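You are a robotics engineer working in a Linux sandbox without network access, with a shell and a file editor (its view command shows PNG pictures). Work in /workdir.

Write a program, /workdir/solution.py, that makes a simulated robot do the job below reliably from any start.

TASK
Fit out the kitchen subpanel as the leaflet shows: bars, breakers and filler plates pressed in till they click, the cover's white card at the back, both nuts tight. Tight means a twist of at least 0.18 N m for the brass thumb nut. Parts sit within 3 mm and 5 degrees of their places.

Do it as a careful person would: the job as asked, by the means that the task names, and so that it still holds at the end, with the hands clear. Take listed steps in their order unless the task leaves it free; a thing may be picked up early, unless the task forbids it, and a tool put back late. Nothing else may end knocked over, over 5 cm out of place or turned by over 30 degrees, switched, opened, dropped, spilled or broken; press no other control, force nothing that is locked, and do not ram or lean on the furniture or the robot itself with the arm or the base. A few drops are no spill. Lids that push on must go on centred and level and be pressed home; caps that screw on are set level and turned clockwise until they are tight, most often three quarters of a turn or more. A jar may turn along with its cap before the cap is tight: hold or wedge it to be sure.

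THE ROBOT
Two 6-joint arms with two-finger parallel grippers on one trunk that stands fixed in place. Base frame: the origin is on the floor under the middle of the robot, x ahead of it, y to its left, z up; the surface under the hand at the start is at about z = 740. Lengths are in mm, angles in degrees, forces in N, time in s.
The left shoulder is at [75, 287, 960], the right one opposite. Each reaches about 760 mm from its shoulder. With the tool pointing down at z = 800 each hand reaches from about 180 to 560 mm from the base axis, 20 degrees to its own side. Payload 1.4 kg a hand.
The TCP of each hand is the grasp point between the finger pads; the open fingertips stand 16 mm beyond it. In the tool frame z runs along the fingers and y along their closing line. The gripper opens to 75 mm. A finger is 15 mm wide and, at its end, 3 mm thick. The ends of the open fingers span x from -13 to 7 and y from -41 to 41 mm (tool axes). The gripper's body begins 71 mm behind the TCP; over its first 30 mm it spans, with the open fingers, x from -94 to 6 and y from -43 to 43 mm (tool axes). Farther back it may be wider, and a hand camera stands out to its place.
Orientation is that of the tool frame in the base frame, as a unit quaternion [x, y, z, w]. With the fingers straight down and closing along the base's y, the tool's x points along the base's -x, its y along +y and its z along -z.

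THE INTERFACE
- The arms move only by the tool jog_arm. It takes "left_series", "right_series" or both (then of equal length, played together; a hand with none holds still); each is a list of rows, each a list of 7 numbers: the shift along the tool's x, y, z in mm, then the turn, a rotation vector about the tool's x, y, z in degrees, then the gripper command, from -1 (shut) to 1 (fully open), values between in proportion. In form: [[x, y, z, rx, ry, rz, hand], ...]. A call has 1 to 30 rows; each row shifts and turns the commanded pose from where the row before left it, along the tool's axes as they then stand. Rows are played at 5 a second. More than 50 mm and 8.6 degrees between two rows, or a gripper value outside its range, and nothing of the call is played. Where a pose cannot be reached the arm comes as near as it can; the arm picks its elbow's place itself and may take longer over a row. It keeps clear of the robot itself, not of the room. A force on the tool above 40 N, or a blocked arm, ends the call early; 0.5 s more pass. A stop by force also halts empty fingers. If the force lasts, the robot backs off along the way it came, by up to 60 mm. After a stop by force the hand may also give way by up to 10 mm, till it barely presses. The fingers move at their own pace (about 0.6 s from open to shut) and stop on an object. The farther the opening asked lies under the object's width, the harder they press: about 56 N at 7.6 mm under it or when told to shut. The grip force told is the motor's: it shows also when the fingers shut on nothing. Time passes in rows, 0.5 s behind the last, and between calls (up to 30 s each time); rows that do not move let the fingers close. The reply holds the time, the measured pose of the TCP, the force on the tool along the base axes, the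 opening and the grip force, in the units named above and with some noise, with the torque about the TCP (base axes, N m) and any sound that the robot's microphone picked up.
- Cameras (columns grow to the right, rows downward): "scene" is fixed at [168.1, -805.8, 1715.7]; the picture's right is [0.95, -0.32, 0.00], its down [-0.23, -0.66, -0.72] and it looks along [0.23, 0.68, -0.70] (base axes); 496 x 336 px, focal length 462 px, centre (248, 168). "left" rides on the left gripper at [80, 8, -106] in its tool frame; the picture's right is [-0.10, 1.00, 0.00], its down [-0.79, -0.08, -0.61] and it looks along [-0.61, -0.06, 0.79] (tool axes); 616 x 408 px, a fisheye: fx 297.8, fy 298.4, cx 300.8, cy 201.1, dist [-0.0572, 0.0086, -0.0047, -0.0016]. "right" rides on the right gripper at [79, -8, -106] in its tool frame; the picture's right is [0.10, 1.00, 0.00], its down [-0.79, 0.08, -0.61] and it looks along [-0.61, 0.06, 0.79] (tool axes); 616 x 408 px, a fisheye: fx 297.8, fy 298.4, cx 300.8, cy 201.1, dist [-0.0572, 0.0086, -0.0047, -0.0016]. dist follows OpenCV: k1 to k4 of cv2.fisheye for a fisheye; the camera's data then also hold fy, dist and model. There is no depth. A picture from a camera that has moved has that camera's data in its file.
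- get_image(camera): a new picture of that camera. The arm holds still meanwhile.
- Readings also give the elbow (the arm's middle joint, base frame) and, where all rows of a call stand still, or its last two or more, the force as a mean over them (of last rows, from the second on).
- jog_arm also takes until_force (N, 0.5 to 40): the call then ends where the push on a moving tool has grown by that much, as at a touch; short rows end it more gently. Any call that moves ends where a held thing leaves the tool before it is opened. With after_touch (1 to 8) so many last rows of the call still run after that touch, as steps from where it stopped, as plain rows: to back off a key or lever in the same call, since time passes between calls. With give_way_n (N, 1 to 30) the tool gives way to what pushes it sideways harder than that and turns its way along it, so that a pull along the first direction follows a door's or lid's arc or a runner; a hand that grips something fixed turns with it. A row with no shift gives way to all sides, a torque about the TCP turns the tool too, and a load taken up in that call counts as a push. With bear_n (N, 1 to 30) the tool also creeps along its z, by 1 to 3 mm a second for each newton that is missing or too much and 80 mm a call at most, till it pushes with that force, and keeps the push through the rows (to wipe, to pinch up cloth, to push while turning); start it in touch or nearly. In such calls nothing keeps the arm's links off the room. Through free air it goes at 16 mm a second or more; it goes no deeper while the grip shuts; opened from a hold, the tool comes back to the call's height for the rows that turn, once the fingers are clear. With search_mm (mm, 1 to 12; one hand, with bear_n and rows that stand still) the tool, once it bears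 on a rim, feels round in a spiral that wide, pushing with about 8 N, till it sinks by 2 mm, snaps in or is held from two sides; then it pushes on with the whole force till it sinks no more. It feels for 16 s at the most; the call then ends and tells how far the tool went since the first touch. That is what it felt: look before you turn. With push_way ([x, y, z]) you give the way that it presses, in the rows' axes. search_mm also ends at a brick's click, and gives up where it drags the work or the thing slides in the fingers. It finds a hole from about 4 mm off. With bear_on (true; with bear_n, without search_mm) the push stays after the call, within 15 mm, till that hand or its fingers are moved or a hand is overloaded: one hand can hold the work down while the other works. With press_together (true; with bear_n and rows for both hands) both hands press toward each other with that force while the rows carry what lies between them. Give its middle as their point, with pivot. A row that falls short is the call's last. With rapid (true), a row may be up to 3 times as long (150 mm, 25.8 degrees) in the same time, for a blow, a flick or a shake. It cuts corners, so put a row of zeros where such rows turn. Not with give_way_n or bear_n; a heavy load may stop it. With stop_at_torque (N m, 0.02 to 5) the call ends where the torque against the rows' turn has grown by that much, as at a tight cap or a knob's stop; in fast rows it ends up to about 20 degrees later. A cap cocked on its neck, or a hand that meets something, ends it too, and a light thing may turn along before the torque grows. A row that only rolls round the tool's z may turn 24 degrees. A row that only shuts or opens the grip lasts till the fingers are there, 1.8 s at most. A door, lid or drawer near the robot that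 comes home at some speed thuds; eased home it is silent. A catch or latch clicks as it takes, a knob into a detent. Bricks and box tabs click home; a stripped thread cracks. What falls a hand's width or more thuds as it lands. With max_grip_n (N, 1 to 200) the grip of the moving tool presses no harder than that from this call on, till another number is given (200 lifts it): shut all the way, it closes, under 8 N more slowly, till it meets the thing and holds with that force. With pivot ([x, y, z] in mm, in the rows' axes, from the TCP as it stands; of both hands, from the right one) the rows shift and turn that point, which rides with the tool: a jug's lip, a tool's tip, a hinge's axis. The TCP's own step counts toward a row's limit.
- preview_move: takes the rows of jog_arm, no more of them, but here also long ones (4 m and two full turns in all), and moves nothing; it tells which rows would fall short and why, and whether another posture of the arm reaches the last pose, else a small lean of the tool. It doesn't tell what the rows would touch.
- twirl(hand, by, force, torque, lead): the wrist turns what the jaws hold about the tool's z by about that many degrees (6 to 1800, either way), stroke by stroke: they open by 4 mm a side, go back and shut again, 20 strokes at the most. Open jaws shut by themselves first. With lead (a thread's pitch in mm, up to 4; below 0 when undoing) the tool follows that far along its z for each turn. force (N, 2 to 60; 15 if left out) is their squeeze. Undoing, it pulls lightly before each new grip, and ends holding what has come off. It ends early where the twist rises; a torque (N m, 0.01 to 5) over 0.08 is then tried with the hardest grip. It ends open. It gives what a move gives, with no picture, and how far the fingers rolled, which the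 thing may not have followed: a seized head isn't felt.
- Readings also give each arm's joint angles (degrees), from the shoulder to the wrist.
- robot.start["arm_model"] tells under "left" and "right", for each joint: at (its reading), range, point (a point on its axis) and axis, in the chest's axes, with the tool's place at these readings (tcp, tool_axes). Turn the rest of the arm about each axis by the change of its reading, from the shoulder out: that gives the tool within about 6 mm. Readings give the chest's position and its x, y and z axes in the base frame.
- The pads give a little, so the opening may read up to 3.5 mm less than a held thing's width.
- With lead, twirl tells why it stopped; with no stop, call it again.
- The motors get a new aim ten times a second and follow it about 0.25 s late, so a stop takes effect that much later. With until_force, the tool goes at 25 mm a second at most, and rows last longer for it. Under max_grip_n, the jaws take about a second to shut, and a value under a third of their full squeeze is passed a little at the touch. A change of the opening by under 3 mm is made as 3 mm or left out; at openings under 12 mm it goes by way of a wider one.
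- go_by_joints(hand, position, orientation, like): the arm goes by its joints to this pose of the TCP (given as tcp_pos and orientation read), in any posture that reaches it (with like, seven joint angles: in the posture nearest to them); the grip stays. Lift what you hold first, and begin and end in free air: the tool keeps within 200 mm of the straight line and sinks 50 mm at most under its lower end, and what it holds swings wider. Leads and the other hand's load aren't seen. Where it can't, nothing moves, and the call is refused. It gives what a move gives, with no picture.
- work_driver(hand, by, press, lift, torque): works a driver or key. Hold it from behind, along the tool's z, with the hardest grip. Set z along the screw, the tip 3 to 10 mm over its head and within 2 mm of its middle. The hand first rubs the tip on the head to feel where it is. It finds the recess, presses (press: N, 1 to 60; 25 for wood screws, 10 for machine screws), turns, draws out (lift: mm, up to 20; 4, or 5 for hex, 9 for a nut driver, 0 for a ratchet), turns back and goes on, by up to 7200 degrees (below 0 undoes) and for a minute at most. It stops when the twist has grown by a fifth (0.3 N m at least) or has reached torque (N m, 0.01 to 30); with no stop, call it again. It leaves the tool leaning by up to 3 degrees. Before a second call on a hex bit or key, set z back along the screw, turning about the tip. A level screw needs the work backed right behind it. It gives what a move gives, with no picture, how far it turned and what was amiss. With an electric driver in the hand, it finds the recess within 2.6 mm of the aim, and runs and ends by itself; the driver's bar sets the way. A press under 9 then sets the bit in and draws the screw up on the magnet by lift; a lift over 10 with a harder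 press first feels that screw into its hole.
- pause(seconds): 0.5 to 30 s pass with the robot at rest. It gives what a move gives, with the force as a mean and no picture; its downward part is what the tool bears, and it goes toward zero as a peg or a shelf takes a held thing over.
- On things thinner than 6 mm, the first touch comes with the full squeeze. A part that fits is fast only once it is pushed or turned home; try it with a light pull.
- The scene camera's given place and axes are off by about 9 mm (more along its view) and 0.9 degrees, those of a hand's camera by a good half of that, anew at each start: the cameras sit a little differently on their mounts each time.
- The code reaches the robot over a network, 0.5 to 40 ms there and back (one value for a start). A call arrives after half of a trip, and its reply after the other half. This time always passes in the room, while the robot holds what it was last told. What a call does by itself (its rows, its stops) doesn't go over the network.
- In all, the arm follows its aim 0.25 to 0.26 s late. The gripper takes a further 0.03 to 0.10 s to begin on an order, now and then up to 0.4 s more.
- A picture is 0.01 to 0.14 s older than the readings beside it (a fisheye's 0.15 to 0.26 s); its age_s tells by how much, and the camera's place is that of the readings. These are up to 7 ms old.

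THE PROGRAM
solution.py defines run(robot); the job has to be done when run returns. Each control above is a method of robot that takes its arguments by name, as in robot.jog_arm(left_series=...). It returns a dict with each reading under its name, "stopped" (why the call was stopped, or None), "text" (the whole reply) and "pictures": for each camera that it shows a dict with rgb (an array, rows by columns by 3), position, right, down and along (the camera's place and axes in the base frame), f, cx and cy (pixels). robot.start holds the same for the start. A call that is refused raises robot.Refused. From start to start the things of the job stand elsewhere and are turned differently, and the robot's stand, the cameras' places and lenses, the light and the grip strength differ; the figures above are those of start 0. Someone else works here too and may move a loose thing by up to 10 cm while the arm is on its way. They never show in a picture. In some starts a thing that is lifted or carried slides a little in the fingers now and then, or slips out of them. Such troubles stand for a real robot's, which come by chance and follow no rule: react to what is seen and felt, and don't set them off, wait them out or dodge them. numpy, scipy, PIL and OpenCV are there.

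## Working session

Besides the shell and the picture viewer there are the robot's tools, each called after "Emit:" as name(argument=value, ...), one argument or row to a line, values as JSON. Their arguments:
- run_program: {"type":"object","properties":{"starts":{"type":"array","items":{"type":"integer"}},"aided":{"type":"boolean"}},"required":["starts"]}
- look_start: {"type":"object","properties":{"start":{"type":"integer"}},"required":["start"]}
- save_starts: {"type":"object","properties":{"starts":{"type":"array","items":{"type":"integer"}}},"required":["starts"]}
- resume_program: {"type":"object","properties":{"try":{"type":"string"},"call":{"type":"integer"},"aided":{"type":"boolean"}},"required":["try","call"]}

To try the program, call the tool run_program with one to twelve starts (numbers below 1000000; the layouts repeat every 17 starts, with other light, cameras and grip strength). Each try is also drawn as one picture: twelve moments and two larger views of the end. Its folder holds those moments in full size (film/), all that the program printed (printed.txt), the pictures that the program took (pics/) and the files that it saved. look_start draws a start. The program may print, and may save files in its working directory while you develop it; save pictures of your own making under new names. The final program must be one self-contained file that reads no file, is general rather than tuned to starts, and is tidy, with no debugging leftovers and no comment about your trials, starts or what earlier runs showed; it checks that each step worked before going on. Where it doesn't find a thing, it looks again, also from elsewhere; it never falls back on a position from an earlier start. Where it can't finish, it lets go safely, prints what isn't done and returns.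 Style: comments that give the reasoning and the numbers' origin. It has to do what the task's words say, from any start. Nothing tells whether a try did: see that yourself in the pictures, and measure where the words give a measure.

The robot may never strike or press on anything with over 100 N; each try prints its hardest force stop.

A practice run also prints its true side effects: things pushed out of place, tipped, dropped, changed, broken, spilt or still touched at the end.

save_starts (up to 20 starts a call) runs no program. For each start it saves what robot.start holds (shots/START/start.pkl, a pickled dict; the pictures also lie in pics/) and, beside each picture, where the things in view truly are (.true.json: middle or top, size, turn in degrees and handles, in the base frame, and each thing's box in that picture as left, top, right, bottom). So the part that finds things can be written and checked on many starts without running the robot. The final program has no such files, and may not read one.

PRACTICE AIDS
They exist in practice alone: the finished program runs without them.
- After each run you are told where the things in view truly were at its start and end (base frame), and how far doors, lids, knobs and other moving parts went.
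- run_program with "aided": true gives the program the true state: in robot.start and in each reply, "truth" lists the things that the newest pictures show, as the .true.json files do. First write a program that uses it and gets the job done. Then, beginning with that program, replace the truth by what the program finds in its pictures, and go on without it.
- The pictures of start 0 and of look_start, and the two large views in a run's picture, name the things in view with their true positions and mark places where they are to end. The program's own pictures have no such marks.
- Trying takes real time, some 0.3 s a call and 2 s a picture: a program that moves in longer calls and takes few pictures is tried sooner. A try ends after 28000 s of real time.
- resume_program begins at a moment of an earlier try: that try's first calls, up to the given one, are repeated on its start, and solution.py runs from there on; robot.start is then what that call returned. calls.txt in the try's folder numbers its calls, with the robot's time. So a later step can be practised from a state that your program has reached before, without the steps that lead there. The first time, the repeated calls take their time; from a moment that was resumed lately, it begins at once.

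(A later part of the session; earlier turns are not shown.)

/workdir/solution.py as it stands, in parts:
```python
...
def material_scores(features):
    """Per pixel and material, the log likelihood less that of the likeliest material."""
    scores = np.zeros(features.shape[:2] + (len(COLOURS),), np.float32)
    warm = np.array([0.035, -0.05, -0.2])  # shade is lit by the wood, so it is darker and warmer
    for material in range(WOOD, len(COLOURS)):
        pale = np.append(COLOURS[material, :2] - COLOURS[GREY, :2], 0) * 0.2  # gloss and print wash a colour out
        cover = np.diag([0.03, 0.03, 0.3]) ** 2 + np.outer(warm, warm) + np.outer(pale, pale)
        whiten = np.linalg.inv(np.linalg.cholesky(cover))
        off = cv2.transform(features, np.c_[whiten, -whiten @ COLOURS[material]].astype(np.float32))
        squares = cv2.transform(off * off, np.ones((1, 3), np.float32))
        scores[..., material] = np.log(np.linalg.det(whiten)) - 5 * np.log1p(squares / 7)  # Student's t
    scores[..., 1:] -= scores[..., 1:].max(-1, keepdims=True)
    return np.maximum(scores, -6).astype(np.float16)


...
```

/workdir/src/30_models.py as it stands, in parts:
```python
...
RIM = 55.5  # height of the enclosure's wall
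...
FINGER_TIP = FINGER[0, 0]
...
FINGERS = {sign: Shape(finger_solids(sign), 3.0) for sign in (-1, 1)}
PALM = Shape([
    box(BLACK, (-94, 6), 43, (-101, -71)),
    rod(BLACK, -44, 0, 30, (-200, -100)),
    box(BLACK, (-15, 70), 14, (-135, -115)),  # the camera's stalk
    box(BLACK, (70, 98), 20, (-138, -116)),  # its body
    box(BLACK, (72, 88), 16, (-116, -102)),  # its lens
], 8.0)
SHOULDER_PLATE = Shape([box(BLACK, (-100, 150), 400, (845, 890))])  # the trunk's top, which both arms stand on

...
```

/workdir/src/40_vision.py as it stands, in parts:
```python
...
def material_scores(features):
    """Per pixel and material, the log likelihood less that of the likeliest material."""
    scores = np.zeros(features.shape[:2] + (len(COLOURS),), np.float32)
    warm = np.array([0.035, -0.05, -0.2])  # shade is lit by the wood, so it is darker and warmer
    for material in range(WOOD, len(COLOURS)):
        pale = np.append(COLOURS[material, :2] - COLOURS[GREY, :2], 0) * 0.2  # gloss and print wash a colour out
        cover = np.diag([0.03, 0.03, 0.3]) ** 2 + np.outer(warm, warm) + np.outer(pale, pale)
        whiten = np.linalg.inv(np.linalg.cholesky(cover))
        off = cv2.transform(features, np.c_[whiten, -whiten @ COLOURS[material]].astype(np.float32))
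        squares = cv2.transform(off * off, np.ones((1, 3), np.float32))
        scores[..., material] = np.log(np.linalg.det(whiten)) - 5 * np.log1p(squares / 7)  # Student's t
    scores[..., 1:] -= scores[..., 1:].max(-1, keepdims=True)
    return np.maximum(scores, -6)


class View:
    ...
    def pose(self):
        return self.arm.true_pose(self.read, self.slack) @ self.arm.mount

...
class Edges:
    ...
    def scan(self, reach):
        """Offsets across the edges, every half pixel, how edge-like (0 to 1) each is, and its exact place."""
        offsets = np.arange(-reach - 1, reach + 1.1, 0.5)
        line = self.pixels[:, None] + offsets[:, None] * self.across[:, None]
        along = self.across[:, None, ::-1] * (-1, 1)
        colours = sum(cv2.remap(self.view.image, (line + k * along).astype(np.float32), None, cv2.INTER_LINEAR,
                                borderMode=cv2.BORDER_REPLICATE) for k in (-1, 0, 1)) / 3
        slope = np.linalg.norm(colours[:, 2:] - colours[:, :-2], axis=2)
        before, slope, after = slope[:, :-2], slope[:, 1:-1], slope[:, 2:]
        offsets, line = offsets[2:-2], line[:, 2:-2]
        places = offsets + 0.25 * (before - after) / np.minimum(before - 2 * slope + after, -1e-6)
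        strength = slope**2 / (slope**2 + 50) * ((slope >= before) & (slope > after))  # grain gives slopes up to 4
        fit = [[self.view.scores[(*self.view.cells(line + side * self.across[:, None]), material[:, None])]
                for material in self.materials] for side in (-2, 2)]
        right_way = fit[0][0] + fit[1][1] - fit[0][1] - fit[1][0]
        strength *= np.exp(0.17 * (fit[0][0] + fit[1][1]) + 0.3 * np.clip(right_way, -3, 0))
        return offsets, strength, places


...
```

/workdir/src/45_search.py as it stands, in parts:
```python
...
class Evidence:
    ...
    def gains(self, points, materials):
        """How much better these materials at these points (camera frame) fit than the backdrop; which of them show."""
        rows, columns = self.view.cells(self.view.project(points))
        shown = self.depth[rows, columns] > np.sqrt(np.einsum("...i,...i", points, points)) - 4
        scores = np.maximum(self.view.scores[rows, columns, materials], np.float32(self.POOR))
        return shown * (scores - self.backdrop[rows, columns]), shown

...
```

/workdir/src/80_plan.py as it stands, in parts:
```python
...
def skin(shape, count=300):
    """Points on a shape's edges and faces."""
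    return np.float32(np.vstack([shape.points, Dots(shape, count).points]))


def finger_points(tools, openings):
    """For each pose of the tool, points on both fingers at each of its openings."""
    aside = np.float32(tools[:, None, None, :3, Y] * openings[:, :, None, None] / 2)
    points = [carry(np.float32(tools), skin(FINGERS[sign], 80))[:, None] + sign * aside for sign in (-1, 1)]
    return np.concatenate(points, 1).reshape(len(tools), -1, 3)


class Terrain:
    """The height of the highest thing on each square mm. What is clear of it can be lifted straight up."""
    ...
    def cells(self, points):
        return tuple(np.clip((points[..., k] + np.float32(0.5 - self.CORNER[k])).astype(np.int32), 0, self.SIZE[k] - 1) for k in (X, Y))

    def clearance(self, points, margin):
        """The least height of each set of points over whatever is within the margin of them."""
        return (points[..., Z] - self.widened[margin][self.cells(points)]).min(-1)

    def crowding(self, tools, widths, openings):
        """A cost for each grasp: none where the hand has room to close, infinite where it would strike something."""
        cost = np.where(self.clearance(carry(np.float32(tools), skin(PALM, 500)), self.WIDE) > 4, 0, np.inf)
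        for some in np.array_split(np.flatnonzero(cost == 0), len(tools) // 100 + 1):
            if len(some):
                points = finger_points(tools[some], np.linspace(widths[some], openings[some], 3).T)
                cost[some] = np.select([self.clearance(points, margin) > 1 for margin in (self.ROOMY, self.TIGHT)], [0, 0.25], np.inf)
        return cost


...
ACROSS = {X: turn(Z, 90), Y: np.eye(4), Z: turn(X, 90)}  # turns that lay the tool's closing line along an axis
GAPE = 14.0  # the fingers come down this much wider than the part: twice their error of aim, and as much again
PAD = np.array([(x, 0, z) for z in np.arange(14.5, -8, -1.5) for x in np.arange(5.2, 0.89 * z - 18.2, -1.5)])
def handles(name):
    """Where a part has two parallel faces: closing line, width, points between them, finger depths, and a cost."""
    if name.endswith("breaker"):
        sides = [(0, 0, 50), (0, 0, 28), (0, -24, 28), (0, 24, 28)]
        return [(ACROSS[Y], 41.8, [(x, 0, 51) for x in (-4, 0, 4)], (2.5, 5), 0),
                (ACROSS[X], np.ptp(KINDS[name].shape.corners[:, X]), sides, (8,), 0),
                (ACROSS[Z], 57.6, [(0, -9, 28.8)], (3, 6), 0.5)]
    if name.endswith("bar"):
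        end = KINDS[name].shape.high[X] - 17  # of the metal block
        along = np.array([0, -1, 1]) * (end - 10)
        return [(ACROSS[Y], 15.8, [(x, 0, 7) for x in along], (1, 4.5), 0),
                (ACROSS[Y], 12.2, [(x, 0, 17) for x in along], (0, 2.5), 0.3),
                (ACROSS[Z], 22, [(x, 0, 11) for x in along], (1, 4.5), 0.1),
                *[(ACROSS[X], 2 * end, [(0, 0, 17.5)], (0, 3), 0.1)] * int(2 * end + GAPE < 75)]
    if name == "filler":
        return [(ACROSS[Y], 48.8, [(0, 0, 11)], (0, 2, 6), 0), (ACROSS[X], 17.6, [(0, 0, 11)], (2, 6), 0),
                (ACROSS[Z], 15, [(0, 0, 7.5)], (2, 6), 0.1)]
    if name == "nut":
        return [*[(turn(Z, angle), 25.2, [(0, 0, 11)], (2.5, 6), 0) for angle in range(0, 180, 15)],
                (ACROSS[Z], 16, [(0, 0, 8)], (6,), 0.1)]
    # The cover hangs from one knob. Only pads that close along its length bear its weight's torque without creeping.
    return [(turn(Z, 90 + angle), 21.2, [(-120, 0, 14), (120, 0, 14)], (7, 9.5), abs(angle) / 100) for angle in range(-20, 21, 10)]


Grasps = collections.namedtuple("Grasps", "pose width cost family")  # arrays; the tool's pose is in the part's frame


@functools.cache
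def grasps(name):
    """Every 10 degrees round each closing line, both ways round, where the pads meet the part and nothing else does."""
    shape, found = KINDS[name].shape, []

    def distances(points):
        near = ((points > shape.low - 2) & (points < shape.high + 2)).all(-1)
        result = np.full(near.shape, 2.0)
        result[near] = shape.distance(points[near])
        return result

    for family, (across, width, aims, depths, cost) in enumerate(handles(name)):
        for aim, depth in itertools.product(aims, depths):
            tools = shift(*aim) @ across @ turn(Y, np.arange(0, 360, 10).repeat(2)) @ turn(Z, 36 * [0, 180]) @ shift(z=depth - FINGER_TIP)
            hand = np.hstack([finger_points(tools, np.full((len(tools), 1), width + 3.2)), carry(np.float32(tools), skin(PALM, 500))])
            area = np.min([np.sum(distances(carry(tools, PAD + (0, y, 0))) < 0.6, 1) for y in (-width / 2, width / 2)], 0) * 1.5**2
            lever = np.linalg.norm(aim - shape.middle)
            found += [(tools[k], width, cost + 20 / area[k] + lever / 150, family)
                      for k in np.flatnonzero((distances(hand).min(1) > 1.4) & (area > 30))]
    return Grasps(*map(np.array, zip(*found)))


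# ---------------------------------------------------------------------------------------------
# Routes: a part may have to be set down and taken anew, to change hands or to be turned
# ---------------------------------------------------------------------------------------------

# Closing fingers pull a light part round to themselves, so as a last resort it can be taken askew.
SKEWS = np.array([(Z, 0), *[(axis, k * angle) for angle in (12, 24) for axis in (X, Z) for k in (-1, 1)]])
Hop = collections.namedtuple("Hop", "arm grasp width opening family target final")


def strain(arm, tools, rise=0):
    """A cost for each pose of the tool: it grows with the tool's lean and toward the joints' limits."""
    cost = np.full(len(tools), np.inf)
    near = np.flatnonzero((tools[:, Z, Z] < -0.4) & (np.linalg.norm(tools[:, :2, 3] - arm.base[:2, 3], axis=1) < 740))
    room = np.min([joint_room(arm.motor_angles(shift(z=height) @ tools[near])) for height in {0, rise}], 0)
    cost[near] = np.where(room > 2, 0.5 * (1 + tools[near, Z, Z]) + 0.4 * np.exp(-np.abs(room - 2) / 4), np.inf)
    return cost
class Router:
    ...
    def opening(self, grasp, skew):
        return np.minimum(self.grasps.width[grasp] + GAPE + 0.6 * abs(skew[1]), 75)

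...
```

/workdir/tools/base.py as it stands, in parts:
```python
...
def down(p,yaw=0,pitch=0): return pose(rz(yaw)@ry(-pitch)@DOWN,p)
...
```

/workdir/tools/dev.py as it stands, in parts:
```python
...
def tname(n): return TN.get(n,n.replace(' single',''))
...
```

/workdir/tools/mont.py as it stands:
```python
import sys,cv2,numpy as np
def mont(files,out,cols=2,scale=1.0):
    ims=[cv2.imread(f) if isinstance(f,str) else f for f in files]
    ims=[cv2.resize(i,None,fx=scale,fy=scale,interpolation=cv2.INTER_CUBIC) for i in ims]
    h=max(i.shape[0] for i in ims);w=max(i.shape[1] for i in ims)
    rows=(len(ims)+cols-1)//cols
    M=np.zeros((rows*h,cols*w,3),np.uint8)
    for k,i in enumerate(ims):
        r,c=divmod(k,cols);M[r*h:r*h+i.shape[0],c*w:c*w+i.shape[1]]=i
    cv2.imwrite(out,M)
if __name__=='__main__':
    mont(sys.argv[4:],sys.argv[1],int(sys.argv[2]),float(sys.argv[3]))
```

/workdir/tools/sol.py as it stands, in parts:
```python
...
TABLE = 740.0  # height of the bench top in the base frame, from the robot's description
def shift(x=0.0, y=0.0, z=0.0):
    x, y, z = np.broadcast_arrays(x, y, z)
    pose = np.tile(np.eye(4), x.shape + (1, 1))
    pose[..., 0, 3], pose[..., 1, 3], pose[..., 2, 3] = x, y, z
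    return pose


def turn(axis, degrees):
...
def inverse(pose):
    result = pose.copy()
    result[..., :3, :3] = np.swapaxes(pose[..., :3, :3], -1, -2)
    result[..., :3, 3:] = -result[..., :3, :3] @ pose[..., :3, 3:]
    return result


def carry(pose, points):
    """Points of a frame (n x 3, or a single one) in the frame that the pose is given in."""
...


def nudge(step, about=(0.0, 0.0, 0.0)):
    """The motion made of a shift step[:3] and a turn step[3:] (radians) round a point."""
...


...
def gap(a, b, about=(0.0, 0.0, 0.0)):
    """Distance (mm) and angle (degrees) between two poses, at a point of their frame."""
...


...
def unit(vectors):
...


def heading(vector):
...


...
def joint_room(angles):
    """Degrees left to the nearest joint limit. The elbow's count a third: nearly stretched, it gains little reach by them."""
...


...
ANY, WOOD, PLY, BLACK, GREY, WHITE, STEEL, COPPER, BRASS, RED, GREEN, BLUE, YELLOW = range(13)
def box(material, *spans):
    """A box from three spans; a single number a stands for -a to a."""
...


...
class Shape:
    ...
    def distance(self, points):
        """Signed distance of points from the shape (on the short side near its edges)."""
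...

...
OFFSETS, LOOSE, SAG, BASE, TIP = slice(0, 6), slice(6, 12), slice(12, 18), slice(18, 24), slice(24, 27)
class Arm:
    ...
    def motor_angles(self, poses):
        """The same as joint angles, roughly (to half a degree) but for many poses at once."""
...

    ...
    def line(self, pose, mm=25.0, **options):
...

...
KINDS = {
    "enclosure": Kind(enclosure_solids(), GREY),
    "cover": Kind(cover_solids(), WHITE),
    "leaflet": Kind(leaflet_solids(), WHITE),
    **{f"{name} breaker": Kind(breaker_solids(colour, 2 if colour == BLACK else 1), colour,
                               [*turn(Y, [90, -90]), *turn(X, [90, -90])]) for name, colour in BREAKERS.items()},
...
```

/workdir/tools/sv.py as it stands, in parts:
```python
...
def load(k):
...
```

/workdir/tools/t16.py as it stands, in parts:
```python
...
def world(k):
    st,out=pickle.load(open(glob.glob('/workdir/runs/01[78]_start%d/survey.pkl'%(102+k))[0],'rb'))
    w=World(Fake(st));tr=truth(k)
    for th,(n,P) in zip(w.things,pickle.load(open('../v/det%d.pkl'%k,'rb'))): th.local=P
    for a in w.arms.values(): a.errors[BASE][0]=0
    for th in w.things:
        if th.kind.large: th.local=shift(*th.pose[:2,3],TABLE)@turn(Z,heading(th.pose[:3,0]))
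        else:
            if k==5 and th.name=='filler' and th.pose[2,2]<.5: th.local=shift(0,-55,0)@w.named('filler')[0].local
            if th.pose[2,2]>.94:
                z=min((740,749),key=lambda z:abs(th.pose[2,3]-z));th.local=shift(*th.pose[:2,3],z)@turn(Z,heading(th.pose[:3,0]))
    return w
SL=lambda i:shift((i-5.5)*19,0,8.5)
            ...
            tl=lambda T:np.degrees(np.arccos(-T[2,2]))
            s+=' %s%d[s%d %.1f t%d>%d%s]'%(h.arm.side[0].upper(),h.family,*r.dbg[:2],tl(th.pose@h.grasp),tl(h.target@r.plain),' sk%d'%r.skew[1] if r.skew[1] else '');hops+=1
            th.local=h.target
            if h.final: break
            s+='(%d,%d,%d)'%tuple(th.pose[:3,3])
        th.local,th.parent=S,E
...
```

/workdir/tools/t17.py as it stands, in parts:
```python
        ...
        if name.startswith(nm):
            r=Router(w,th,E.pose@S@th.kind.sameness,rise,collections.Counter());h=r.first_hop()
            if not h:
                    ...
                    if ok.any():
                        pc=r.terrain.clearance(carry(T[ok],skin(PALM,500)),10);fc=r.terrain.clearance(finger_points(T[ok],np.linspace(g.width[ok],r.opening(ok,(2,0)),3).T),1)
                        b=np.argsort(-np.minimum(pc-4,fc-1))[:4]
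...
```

View /workdir/v/a.png

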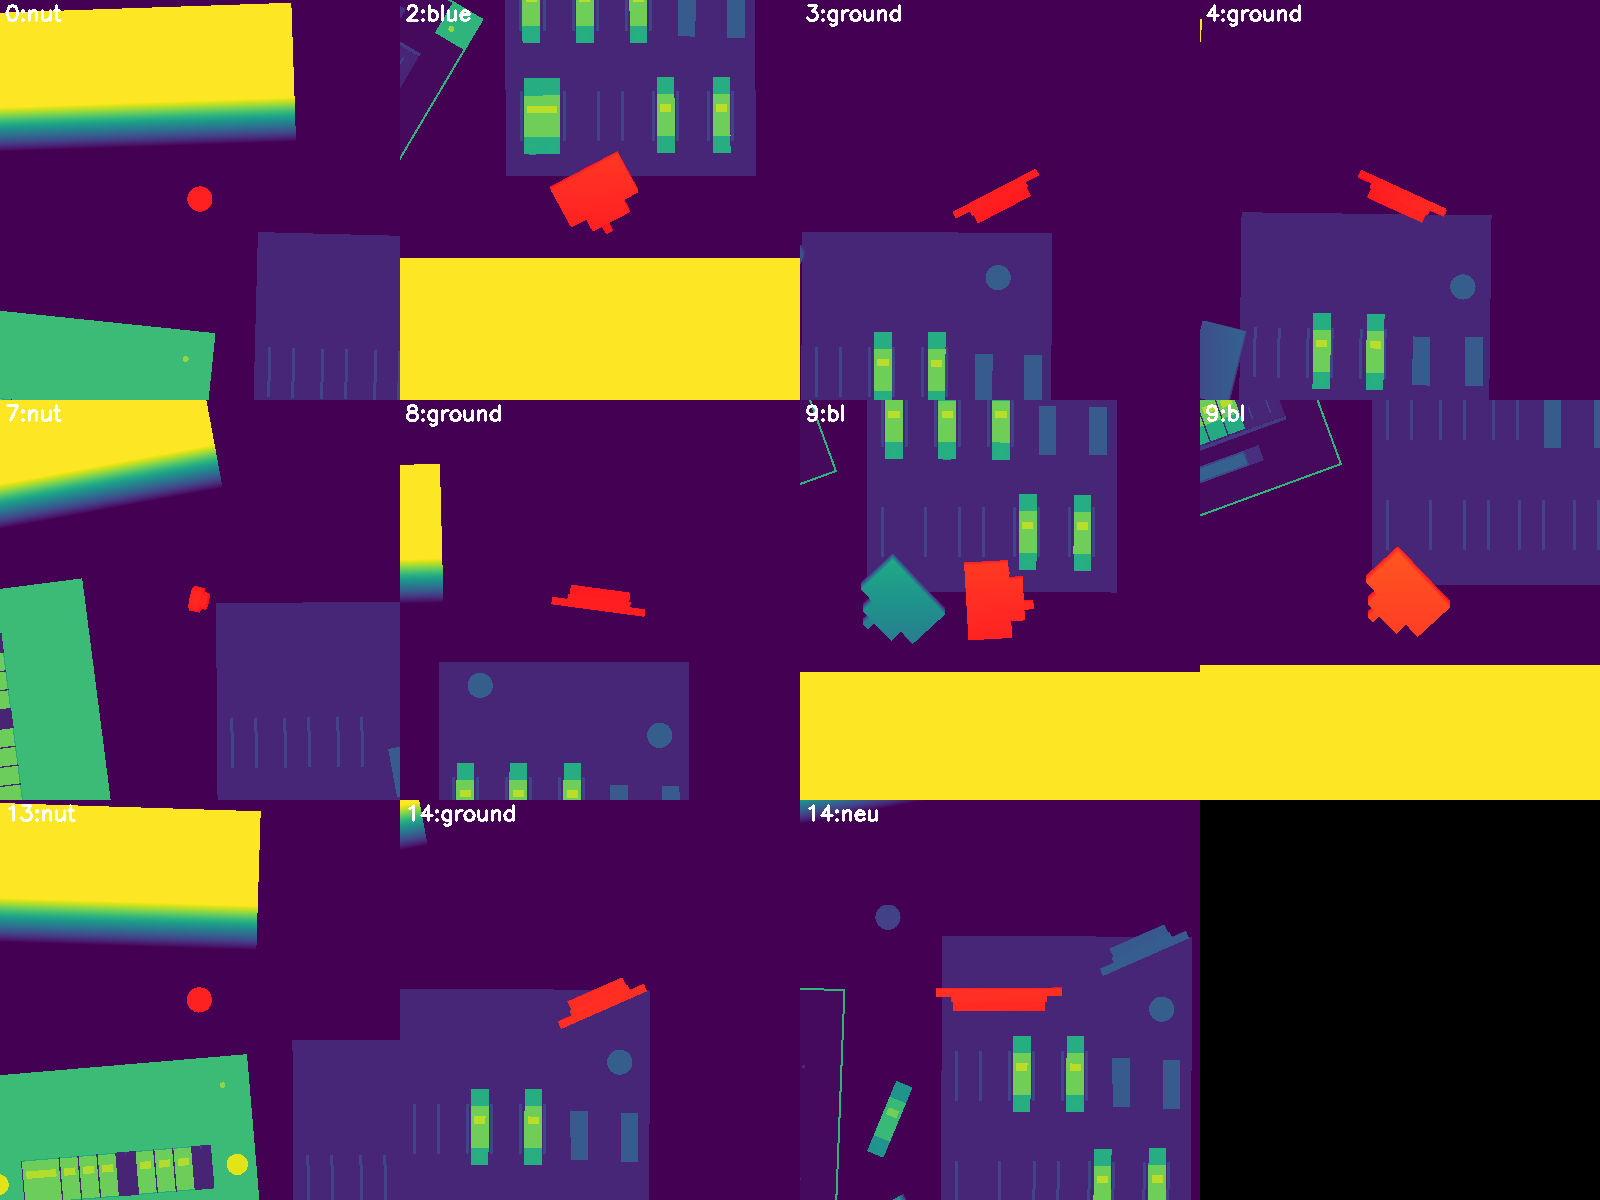

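```bash
cd /workdir/tools; cat > t18.py <<'E'
import cv2,json,numpy as np,glob,itertools,sys
from mont import mont
x1,x0,y1,z0,z1=map(float,sys.argv[1:6]);ims=[]
for k in (1,10,13,14,4,2):
    f=glob.glob('/workdir/shots/%d/pics/*scene.png'%k)[0];c=json.load(open(f[:-4]+'.json'));im=cv2.resize(cv2.imread(f),None,fx=1.5,fy=1.5);im=np.uint8(255*(im/255.)**.6)
    R=np.array([c['right'],c['down'],c['along']]);P=np.array(list(itertools.product((x0,x1),(-y1,y1),(z0,z1))))
    q=(P-c['position'])@R.T;p=(q[:,:2]/q[:,2:]*c['f']+(c['cx'],c['cy']))*1.5
    for i,j in itertools.combinations(range(8),2):
        if bin(i^j).count('1')==1: cv2.line(im,tuple(p[i].astype(int)),tuple(p[j].astype(int)),(255,0,255),1)
    ims.append(im)
mont(ims,'../v/a.png',3,.85)
E
python3 t18.py 150 -100 400 845 890
```

```text
(no output)
```

View /workdir/v/a.png

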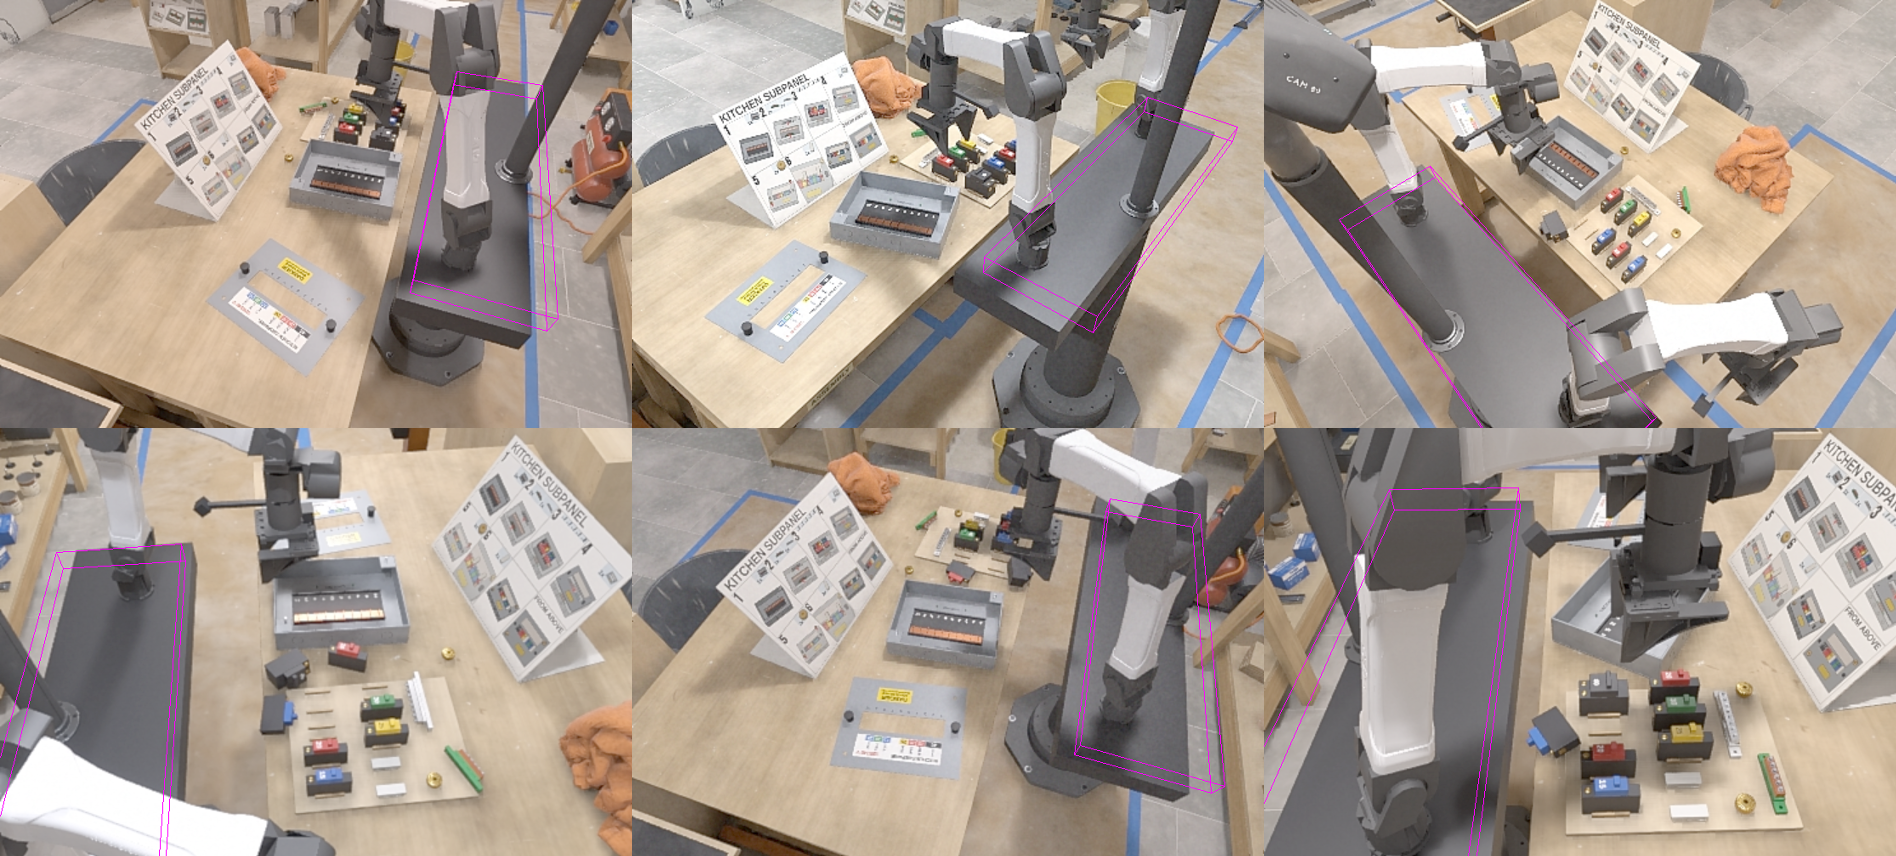

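```bash
cd /workdir/tools; python3 - <<'E'
import json,glob,numpy as np
def tri(obs):
    A=np.zeros((3,3));b=np.zeros(3)
    for k,p in obs.items():
        f=glob.glob('/workdir/shots/%d/pics/*scene.json'%k);f=[x for x in f if 'true' not in x][0];c=json.load(open(f))
        d=np.r_[(np.array(p)/1.275-(c['cx'],c['cy']))/c['f'],1]@np.array([c['right'],c['down'],c['along']]);d/=np.linalg.norm(d);M=np.eye(3)-np.outer(d,d);A+=M;b+=M@c['position']
    return np.linalg.solve(A,b).round()
print(tri({1:(397,297),10:(323,277),14:(194,115),4:(420,334),2:(269,75),13:(168,167)}),tri({1:(531,334),10:(423,330),4:(542,371)}))
E
python3 t18.py 180 -80 420 770 820
```

```text
[176. 434. 850.] [-46. 435. 856.]
```

View /workdir/v/a.png

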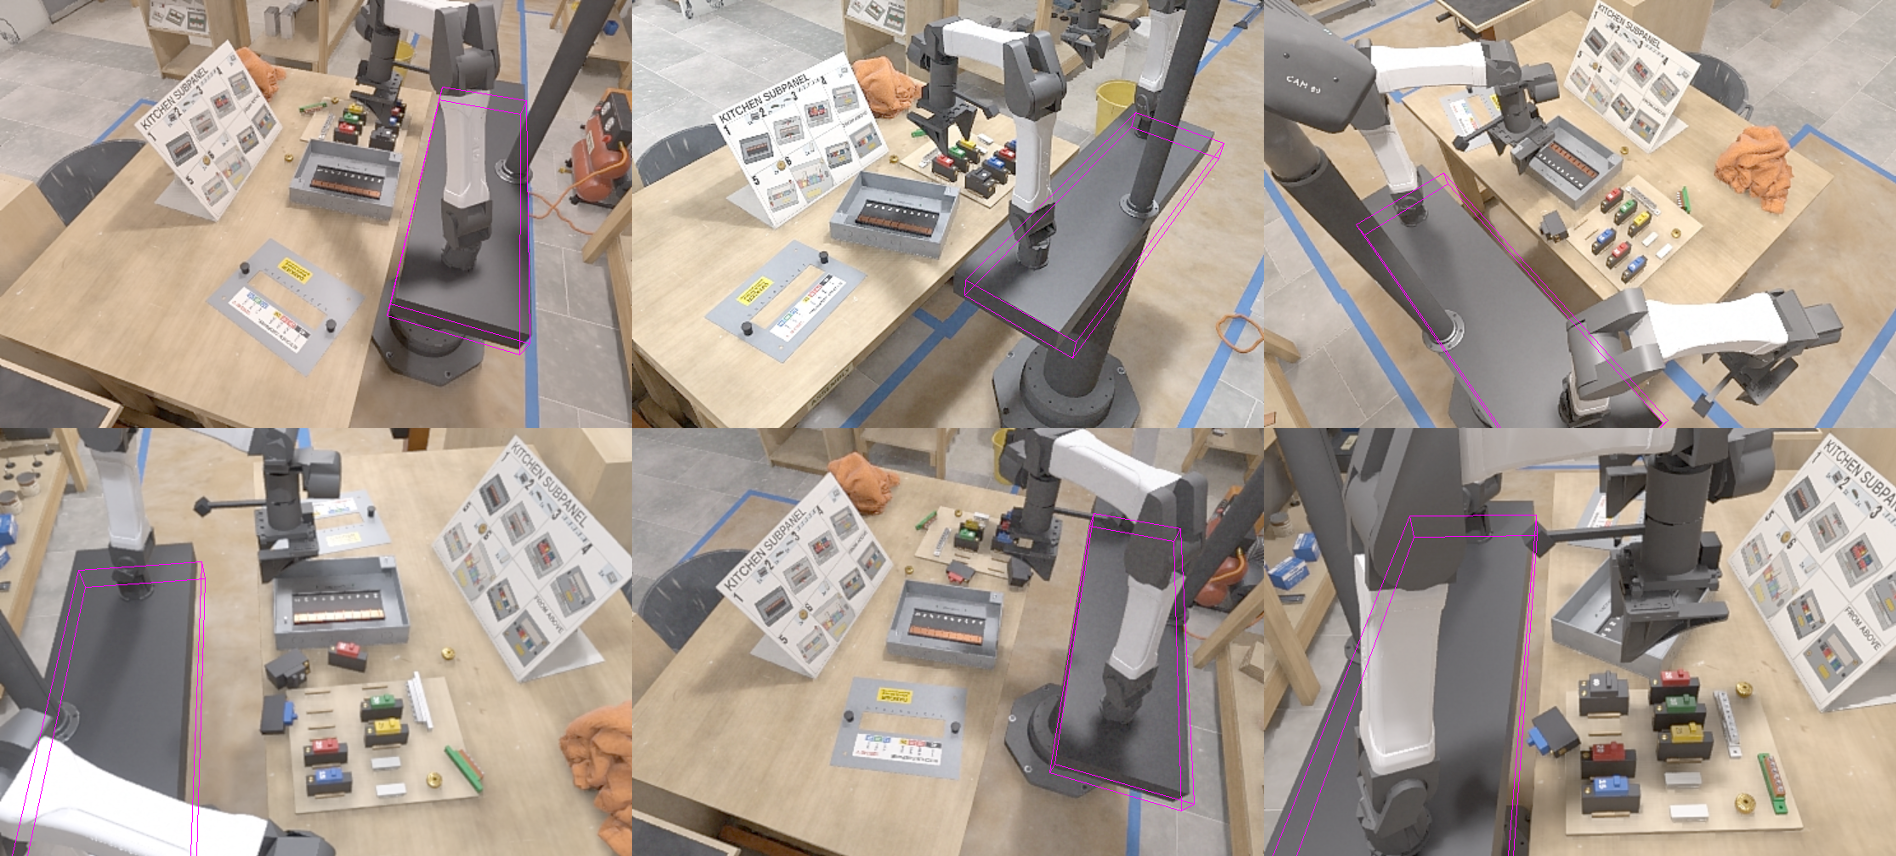

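```bash
cd /workdir; python3 - <<'E'
def sub(f,a,b):
    s=open(f).read();assert s.count(a)==1,(f,a,s.count(a));open(f,'w').write(s.replace(a,b))
sub('src/30_models.py',"box(BLACK, (-100, 150), 400, (845, 890))","box(BLACK, (-50, 174), 434, (790, 852))")
sub('src/40_vision.py',"return np.maximum(scores, -6)","return np.maximum(scores, -6).astype(np.float16)")
sub('src/40_vision.py',"fit = [[self.view.scores[(*self.view.cells(line + side * self.across[:, None]), material[:, None])]","fit = [[np.float32(self.view.scores[(*self.view.cells(line + side * self.across[:, None]), material[:, None])])")
sub('src/45_search.py',"np.maximum(self.view.scores[rows, columns, materials], np.float32(self.POOR))","np.maximum(np.float32(self.view.scores[rows, columns, materials]), self.POOR)")
f='src/80_plan.py'
s=open(f).read()
s=s.replace("[(x, 0, 51) for x in (-4, 0, 4)], (2.5, 5), 0),","[(-4, 0, 51), (0, 0, 51), (4, 0, 51), (0, 0, 53)], (2.5, 5), 0),")
s=s.replace('''    def crowding(self, tools, widths, openings):
        """A cost for each grasp: none where the hand has room to close, infinite where it would strike something."""
        cost = np.where(self.clearance(carry(np.float32(tools), skin(PALM, 500)), self.WIDE) > 4, 0, np.inf)''','''    def crowding(self, tools, widths, openings, least=1.0):
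        """A cost for each grasp: none where the hand has room to close, infinite where it would strike something."""
        cost = np.where(self.clearance(carry(np.float32(tools), skin(PALM, 500)), self.WIDE) > 3 * least, 0, np.inf)''')
s=s.replace("self.clearance(points, margin) > 1 for margin","self.clearance(points, margin) > least for margin")
i=s.index('Grasps = collections')
s=s[:i]+'''Grasps = collections.namedtuple("Grasps", "pose width cost family")  # arrays; the tool's pose is in the part's frame


def distances(shape, points):
    """Like shape.distance for any array of points, but quick, since it gives 2 mm for all that are farther off."""
    near = ((points > shape.low - 2) & (points < shape.high + 2)).all(-1)
    result = np.full(near.shape, 2.0)
    result[near] = shape.distance(points[near])
    return result


def pad_area(shape, tools, widths):
    """The lesser of the areas (square mm) in which the two pads meet the shape when they are that far apart."""
    pads = [carry(tools @ shift(y=sign * widths / 2), PAD) for sign in (-1, 1)]
    return np.sum(distances(shape, np.array(pads)) < 0.6, -1).min(0) * 1.5**2


@functools.cache
def grasps(name):
    """Every 10 degrees round each closing line, both ways round, where the pads meet the part and nothing else does."""
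    shape, found = KINDS[name].shape, []
    for family, (across, width, aims, depths, cost) in enumerate(handles(name)):
        for aim, depth in itertools.product(aims, depths):
            tools = shift(*aim) @ across @ turn(Y, np.arange(0, 360, 10).repeat(2)) @ turn(Z, 36 * [0, 180]) @ shift(z=depth - FINGER_TIP)
            hand = np.hstack([finger_points(tools, np.full((len(tools), 1), width + 3.2)), carry(np.float32(tools), skin(PALM, 500))])
            area, lever = pad_area(shape, tools, width), np.linalg.norm(aim - shape.middle)
            found += [(tools[k], width, cost + 20 / area[k] + lever / 150, family)
                      for k in np.flatnonzero((distances(shape, hand).min(1) > 1.4) & (area > 30))]
    return Grasps(*map(np.array, zip(*found)))


# ---------------------------------------------------------------------------------------------
# Routes: a part may have to be set down and taken anew, to change hands or to be turned
# ---------------------------------------------------------------------------------------------

# grasp is how the part will sit in the hand, approach how the hand comes to it; they differ if it is taken askew.
Hop = collections.namedtuple("Hop", "arm grasp approach width opening family target final")
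STEEPEST = -0.33  # no tool leans farther than 70 degrees: its body would be on the bench


def strain(arm, tools, rise=0, least=2.0):
    """A cost for each pose of the tool: it grows with the tool's lean and toward the joints' limits."""
    cost = np.full(len(tools), np.inf)
    near = np.flatnonzero((tools[:, Z, Z] < STEEPEST) & (np.linalg.norm(tools[:, :2, 3] - arm.base[:2, 3], axis=1) < 750))
    room = np.min([joint_room(arm.motor_angles(shift(z=height) @ tools[near])) for height in {0, rise}], 0)
    cost[near] = np.where(room > least, 0.5 * (1 + tools[near, Z, Z]) + 0.6 * np.exp(-np.abs(room) / 4), np.inf)
    return cost


class Router:
    """Finds the cheapest chain of hops from where a part is to one of its goals.

    costs[place, arm, grasp] is the price of that arm holding the part so at that place. Place 0 is
    where it is now, then come the goals, then spots to set it down. A hop keeps its arm and grasp.
    """

    def __init__(self, world, thing, failures):
        self.world, self.thing, self.arms = world, thing, list(world.arms.values())
        self.terrain, self.grasps, self.least = Terrain(world.found(thing)), grasps(thing.name), 1.0
        self.held = thing.parent in self.arms
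        if self.held:  # its present grasp comes last; that is measured, so it needs less of a margin
            present = inverse(thing.local), thing.parent.opening + 0.6, 0, -1
            self.grasps = Grasps(*(np.append(column, [value], 0) for column, value in zip(self.grasps, present)))
            self.least = 0.2
        self.prices = 1 + self.grasps.cost + 0.7 * np.array([[failures[arm, k] for k in self.grasps.family] for arm in self.arms])
        self.openings = np.minimum(self.grasps.width + GAPE, 75)

    def costs_at(self, place, rise=0):
        tools = place @ self.grasps.pose
        costs = np.array([strain(arm, tools, rise, 1 + self.least) for arm in self.arms])
        some = np.flatnonzero(costs.min(0) < np.inf)
        costs[:, some] += self.terrain.crowding(tools[some], self.grasps.width[some], self.openings[some], self.least)
        return costs

    def askew(self, costs, approaches, openings):
        """Closing fingers pull a light part round to themselves. So where a grasp can't be had, try approaches near it."""
        thing, random, count = self.thing, np.random.default_rng(0), 60000
        grasp = random.choice(np.flatnonzero((thing.pose @ self.grasps.pose)[:, Z, Z] < 0.3), count)
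        skew = 50 * random.uniform(0, 1, count)
        steps = np.c_[random.uniform(-3, 3, (count, 3)), unit(random.normal(0, (1, 0.3, 1), (count, 3))) * np.radians(skew)[:, None]]
        tries, widths = self.grasps.pose[grasp] @ nudge(steps, (0, 0, 10)), self.grasps.width[grasp]
        gapes = np.minimum(widths + GAPE + 0.4 * skew, 75)
        own = Terrain([thing])
        for number, arm in enumerate(self.arms):
            price = strain(arm, thing.pose @ tries, 15) + 0.4 + skew / 12
            some = np.flatnonzero((price < np.inf) & (costs[number, grasp] == np.inf))[:4000]
            area = pad_area(thing.shape, tries[some], widths[some] / 2)
            price[some] += 40 / (area + 1)
            some = some[area > 35]
            for terrain, closed in ((self.terrain, widths), (own, gapes)):
                price[some] += terrain.crowding(thing.pose @ tries[some], closed[some], gapes[some])
                some = some[price[some] < np.inf]
            for k in some[np.argsort(-price[some])]:
                costs[number, grasp[k]], approaches[number, grasp[k]], openings[number, grasp[k]] = price[k], tries[k], gapes[k]

    def spots(self, rest):
        """Poses on flat, free ground amid the job's things (there is bench there for sure), and a cost for each."""
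        world, shape, terrain, random = self.world, self.thing.shape, self.terrain, np.random.default_rng(0)
        hull = ConvexHull(np.vstack([carry(other.pose, other.shape.corners)[:, :2] for other in world.found()
                                     if other in (world.enclosure, world.cover, world.carrier)]))
        middles = random.uniform(hull.min_bound, hull.max_bound, (4000, 2))
        middles = middles[(middles @ hull.equations[:, :2].T + hull.equations[:, 2]).max(1) < -10 - shape.radius / 4]
        floors = terrain.heights[terrain.cells(middles)]
        spots = shift(*middles.T, floors) @ turn(Z, random.uniform(0, 360, len(middles))) @ shift(*-carry(rest, shape.middle)[:2]) @ rest
        points = skin(shape)[:: len(skin(shape)) // 300]
        foot = carry(np.float32(spots), points[carry(rest, points)[:, Z] < 0.5])
        spots = spots[(np.ptp(terrain.heights[terrain.cells(foot)] - floors[:, None], axis=1) < 0.7) & (floors < TABLE + RIM + 4)]
        points = carry(np.float32(spots), points)
        cost = np.select([terrain.clearance(points, margin) > -0.7 for margin in (terrain.WIDE, terrain.ROOMY)], [0, 0.3], np.inf)
        cost += np.linalg.norm(carry(spots, shape.middle) - self.thing.middle, axis=1) / 2000 + 0.2 * (rest[Z, Z] < 0.9)
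        return spots[cost < np.inf][:900], cost[cost < np.inf][:900]

    def rough_costs(self, spots, wanted):
        """Costs at spots that all have the part the same way up, as if there were nothing but flat ground."""
        costs = np.full((len(spots), *wanted.shape), np.inf, np.float32)
        for number, arm in enumerate(self.arms if len(spots) else ()):
            tools, ground = spots[0] @ self.grasps.pose, carry(spots[0], self.thing.shape.corners)[:, Z].min()
            corners = [carry(tools @ shift(y=sign * self.openings / 2), FINGERS[sign].corners) for sign in (-1, 1)]
            lowest = np.hstack([*corners, carry(tools, PALM.corners) - 2 * self.least])[..., Z].min(1)
            some = np.flatnonzero(wanted[number] & (tools[:, Z, Z] < STEEPEST) & (lowest > ground + self.least))
            for few in np.array_split(some, len(some) // 40 + 1):
                tools = spots[:, None] @ self.grasps.pose[few]
                costs[:, number, few] = strain(arm, tools.reshape(-1, 4, 4)).reshape(tools.shape[:2])
        return costs

    def cheapest(self, start, goals, ends, stops, wanted):
        """Price, first way (arm and grasp) and first target of the best chain, and whether that is a goal."""
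        places = np.vstack([[self.thing.pose], goals, *[spots for spots, _ in stops]])
        costs = np.vstack([np.float32([start, *ends]), *[self.rough_costs(spots, wanted) for spots, _ in stops]]).reshape(len(places), -1)
        fees = np.float32(np.hstack([np.zeros(1 + len(goals)), *[fee for _, fee in stops]]))
        ways = np.flatnonzero(costs.min(0) < np.inf)
        costs, prices, unchecked = costs[:, ways], np.float32(self.prices.ravel()[ways]), set(range(1 + len(goals), len(places)))
        while len(ways):
            to_go = np.full(len(places), np.inf, np.float32)
            to_go[1:1 + len(goals)] = 0
            for _ in range(4):
                live = np.flatnonzero(to_go[1:] < np.inf) + 1
                onward = (costs[live] + to_go[live, None]).min(0) + prices
                to_go = np.minimum(to_go, (costs + onward).min(1) + fees)
            if to_go[0] == np.inf:
                break
            chain, place = [], 0
            while to_go[place] > 0:
                way = (costs[place] + onward).argmin()
                place = (costs[1:, way] + to_go[1:]).argmin() + 1
                chain.append((np.unravel_index(ways[way], start.shape), place))
            doubtful = unchecked & {place for _, place in chain}
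            if not doubtful:
                return to_go[0], chain[0][0], places[chain[0][1]], len(chain) == 1
            for place in doubtful:  # the hand's room is looked at only along promising chains
                costs[place] = np.maximum(costs[place], self.costs_at(places[place]).ravel()[ways])
            unchecked -= doubtful
        return np.inf, None, None, False

    def first_hop(self, goals, rise):
        """Tries the direct way first, then one stop, then more, and only then a grasp askew."""
        thing, ends = self.thing, np.array([self.costs_at(goal, rise) for goal in goals])
        if not np.isfinite(ends).any():
            return None
        start = np.full(self.prices.shape, np.inf) if self.held else self.costs_at(thing.pose, 15)
        if self.held:
            start[self.arms.index(thing.parent), -1] = 0
        approaches, openings = np.array([self.grasps.pose] * 2), np.array([self.openings] * 2)
        rests, stops = (thing.kind.rests[:, None] @ thing.kind.sameness).reshape(-1, 4, 4), []
        for scope, enough in enumerate((2.8, 5, 7, np.inf)):
            if scope == 1:  # it is set down upright, or lying as it does now
                stops = [self.spots(rests[k]) for k in {0, (rests[:, Z, :3] @ thing.pose[Z, :3]).round(3).argmax()}]
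            if scope == 3 and not self.held and not thing.kind.large:
                self.askew(start, approaches, openings)
            wanted = (np.minimum(start, ends.min(0)) < np.inf) | (scope > 1)
            price, way, target, final = self.cheapest(start, goals, ends, stops, wanted)
            self.dbg = scope, price
            if price < enough:
                grasp, width, _, family = (column[way[1]] for column in self.grasps)
                return Hop(self.arms[way[0]], grasp, approaches[way], width, openings[way], family, target, final)
        return None

    def righting_hop(self):
        """The long bar, if on its side, offers no faces by which to stand it up: a finger would be under it.
        It is let go with one edge on the ground, 26 degrees short of upright, and falls the rest of the way."""
        spots = self.spots(np.eye(4))[0][:150]
        leans = [shift(y=8 * k, z=1) @ turn(X, -26 * k) @ shift(y=-8 * k) for k in (-1, 1)]
        hop = self.first_hop(np.vstack([spots @ lean for lean in leans]), 0) if len(spots) else None
        return hop and hop._replace(final=False)


'''
open(f,'w').write(s)
s=open('tools/t16.py').read()
s=s.replace("r=Router(w,th,E.pose@S@th.kind.sameness,rise,collections.Counter());h=r.first_hop()","r=Router(w,th,collections.Counter());h=r.first_hop(E.pose@S@th.kind.sameness,rise);up=0\n            if not h and 'bar' in name and th.pose[2,2]<.5: h=r.righting_hop();s+=' RIGHT';up=1")
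s=s.replace("tl(th.pose@h.grasp),tl(h.target@r.plain),' sk%d'%r.skew[1] if r.skew[1] else '')","tl(th.pose@h.approach),tl(h.target@h.grasp),' sk%d'%gap(h.grasp,h.approach)[1] if gap(h.grasp,h.approach)[0]>0.01 else '')")
s=s.replace("            th.local=h.target\n","            th.local=h.target\n            if up and h.target[2,2]>.8: th.local=shift(*h.target[:2,3],h.target[2,3]-4.5)@turn(Z,heading(h.target[:3,0]))\n")
open('tools/t16.py','w').write(s)
s=open('tools/t17.py').read()
s=s.replace("r=Router(w,th,E.pose@S@th.kind.sameness,rise,collections.Counter());h=r.first_hop()","r=Router(w,th,collections.Counter());h=r.first_hop(E.pose@S@th.kind.sameness,rise)").replace("r.opening(ok,(2,0))","r.openings[ok]")
open('tools/t17.py','w').write(s)
E
cd tools; cat > pp.sh <<'E'
(timeout 550 python3 t16.py 0 1 2 3 4 5 6 7 8 > ../v/p1.txt 2>&1) & sleep 2; timeout 550 python3 t16.py 9 10 11 12 13 14 15 16 > ../v/p2.txt 2>&1; wait
E
bash pp.sh; cat ../v/p1.txt ../v/p2.txt | grep -E "layout|NOPLAN|sk|hops|s2|s3|rror|RIGHT"
```

```text
== layout 0
nut      L7[s3 4.0 t54>49 sk16] 3.1s
hops 18 9s
== layout 1
hops 15 4s
== layout 2
blue bre L2[s3 6.6 t7>19 sk21](458,531,751) L0[s0 1.6 t50>40] 1.6s
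hops 16 4s
== layout 3
ground b R3[s3 4.8 t50>40 sk1](366,-35,740) L0[s0 1.3 t0>0] 1.0s
hops 23 7s
== layout 4
ground b R2[s3 7.6 t42>50 sk12](504,114,756) L3[s1 3.1 t49>40](445,270,740) L0[s0 1.3 t10>10] 1.4s
black br R2[s2 4.5 t14>0](366,-21,758) R0[s1 2.6 t50>40](365,-31,740) L1[s0 1.1 t10>10] 0.6s
hops 24 5s
== layout 5
hops 15 3s
== layout 6
ground b R2[s2 4.7 t4>0](521,-217,757) R3[s1 3.1 t50>40](486,-197,749) R0[s0 1.3 t10>10] 0.4s
hops 17 4s
== layout 7
ground b R2[s3 7.7 t49>50 sk12](351,141,748) L3[s1 3.3 t49>40](375,417,740) L0[s0 1.4 t0>0] 1.7s
nut      NOPLAN 2.1s
hops 21 7s
== layout 8
ground b R2[s3 11.2 t42>40 sk37](599,-113,757) R2[s2 5.1 t29>29](586,-164,757) R3[s1 3.3 t50>40](353,62,740) L0[s0 1.3 t0>0] 1.5s
hops 22 4s
== layout 9
blue bre NOPLAN 2.1s
black br NOPLAN 2.4s
hops 19 12s
== layout 10
ground b R2[s3 7.3 t45>50](530,-4,757) L2[s2 5.3 t30>30](401,586,750) L3[s1 3.2 t50>40](411,564,742) L0[s0 1.4 t0>0] 2.2s
hops 18 5s
== layout 11
ground b R2[s2 5.2 t21>30](426,157,756) L3[s1 3.1 t49>40](466,412,742) L0[s0 1.2 t10>10] 0.5s
hops 20 4s
== layout 12
ground b R3[s2 5.2 t54>40](535,-88,749) R0[s1 2.9 t30>30](322,187,740) L0[s0 1.2 t0>0] 0.5s
hops 18 3s
== layout 13
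neutral  L0[s3 4.6 t42>29 sk14] 0.8s
ground b R2[s2 5.6 t43>50](367,270,748) L3[s1 3.1 t49>40](352,366,740) L0[s0 1.2 t0>0] 0.6s
nut      NOPLAN 1.5s
hops 20 5s
== layout 14
neutral  RIGHT NOPLAN 3.2s
ground b RIGHT R2[s3 9.7 t56>49 sk33](613,-52,757) R2[s3 7.6 t39>39](427,82,757) L2[s2 5.1 t10>10](450,527,750) L3[s1 3.0 t49>40](408,532,742) L0[s0 1.2 t0>0] 4.5s
hops 22 10s
== layout 15
ground b R2[s2 5.0 t15>19](524,-232,757) R3[s1 3.3 t50>40](481,-214,749) R0[s0 1.4 t10>10] 1.4s
hops 18 4s
== layout 16
ground b R3[s2 5.3 t53>40](571,-101,749) R0[s1 3.1 t20>20](351,118,740) L3[s0 1.5 t10>10] 0.4s
hops 19 3s
```

```bash
cd /workdir; python3 - <<'E'
def sub(f,a,b):
    s=open(f).read();assert s.count(a)==1,(f,a,s.count(a));open(f,'w').write(s.replace(a,b))
f='src/80_plan.py'
sub(f,"(ACROSS[Z], 57.6, [(0, -9, 28.8)], (3, 6), 0.5)]","(ACROSS[Z], 57.6, [(0, -9, 28.8)], (3, 6), 0.4),\n                (ACROSS[Z], 44.2, [(x, y, 22) for x in {0, width / 2 - 8.8, 8.8 - width / 2} for y in (-31, 31)], (3, 6), 0.2)]")
sub(f,"        sides = [(0, 0, 50), (0, 0, 28), (0, -24, 28), (0, 24, 28)]\n","        sides, width = [(0, 0, 50), (0, 0, 28), (0, -24, 28), (0, 24, 28)], 36.6 if name == \"black breaker\" else 17.6\n")
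sub(f,"np.ptp(KINDS[name].shape.corners[:, X]), sides","width, sides")
sub(f,"for x in {0, width / 2 - 8.8, 8.8 - width / 2} for y","for x in {0, round(width / 2 - 8.8), round(8.8 - width / 2)} for y")
s=open('tools/t16.py').read()
s=s.replace("    for a in w.arms.values(): a.errors[BASE][0]=0\n","""    for th in w.things:
        c=[t for t in tr if tname(t['name'])==th.name]
        if c and not(k==5 and th.name=='filler'):
            t=min(c,key=lambda t:np.linalg.norm(t['centre']-th.middle));d=t['centre']-th.middle
            if th.pose[2,2]<.9 and abs(d[2])<2.5: d[2]=0
            th.local=shift(*d)@th.local
""")
open('tools/t16.py','w').write(s)
E
cd tools; python3 t16.py 2 7 9 14 | grep -E "layout|NOPLAN|sk|hops|s2|s3|rror|RIGHT"; python3 t17.py 9:bl 14:neu 7:nut
```

```text
== layout 2
blue bre L2[s3 6.8 t6>10 sk26](436,462,751) L0[s0 1.6 t50>40] 1.4s
hops 16 7s
== layout 7
ground b R2[s3 8.5 t36>40 sk21](360,135,748) L3[s1 3.3 t49>40](337,371,740) L0[s0 1.4 t10>10] 1.7s
nut      L1[s3 4.6 t24>24 sk5](490,182,810) L2[s0 1.6 t29>60] 2.4s
hops 23 7s
== layout 9
blue bre NOPLAN 1.1s
black br R3[s2 4.7 t11>0](290,-225,775) L0[s1 3.0 t50>40](331,364,740) L0[s0 1.2 t0>0] 1.3s
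hops 22 6s
== layout 14
neutral  RIGHT NOPLAN 3.1s
ground b L2[s2 6.0 t49>50](398,527,750) L3[s1 3.1 t49>40](392,536,742) L0[s0 1.3 t10>10] 0.5s
hops 20 6s
9:bl [ 228.  -122.   755.7] tilt 90.0 axes [[-0.2, -0.0, 1.0], [-1.0, -0.1, -0.2], [0.1, -1.0, 0.0]] 544
  left r454 h-68 ik 40 [(2, 19, 12.0, -7.6), (2, 19, 8.2, -11.4), (2, 10, 1.1, -16.1), (2, 10, -1.9, -21.7)]
  right r245 h47 ik 73 [(2, 10, 1.1, -16.1), (2, 10, -1.9, -21.7), (2, 20, -19.1, -4.5), (2, 0, 18.4, -24.3)]
14:neu [580.  52. 757.] tilt 96.0 axes [[-0.0, 1.0, 0.0], [0.1, 0.0, -1.0], [-1.0, -0.0, -0.1]] 834
  left r576 h-25 ik 68 [(2, 5, 81.1, 5.3), (2, 10, 40.9, 4.8), (2, 10, 73.8, 4.4), (2, 20, 7.6, 4.0)]
  right r628 h34 ik 26 [(2, 21, 15.3, -0.3), (2, 31, 15.3, -5.0), (2, 21, 18.6, -5.1), (2, 50, -3.4, -5.7)]
```

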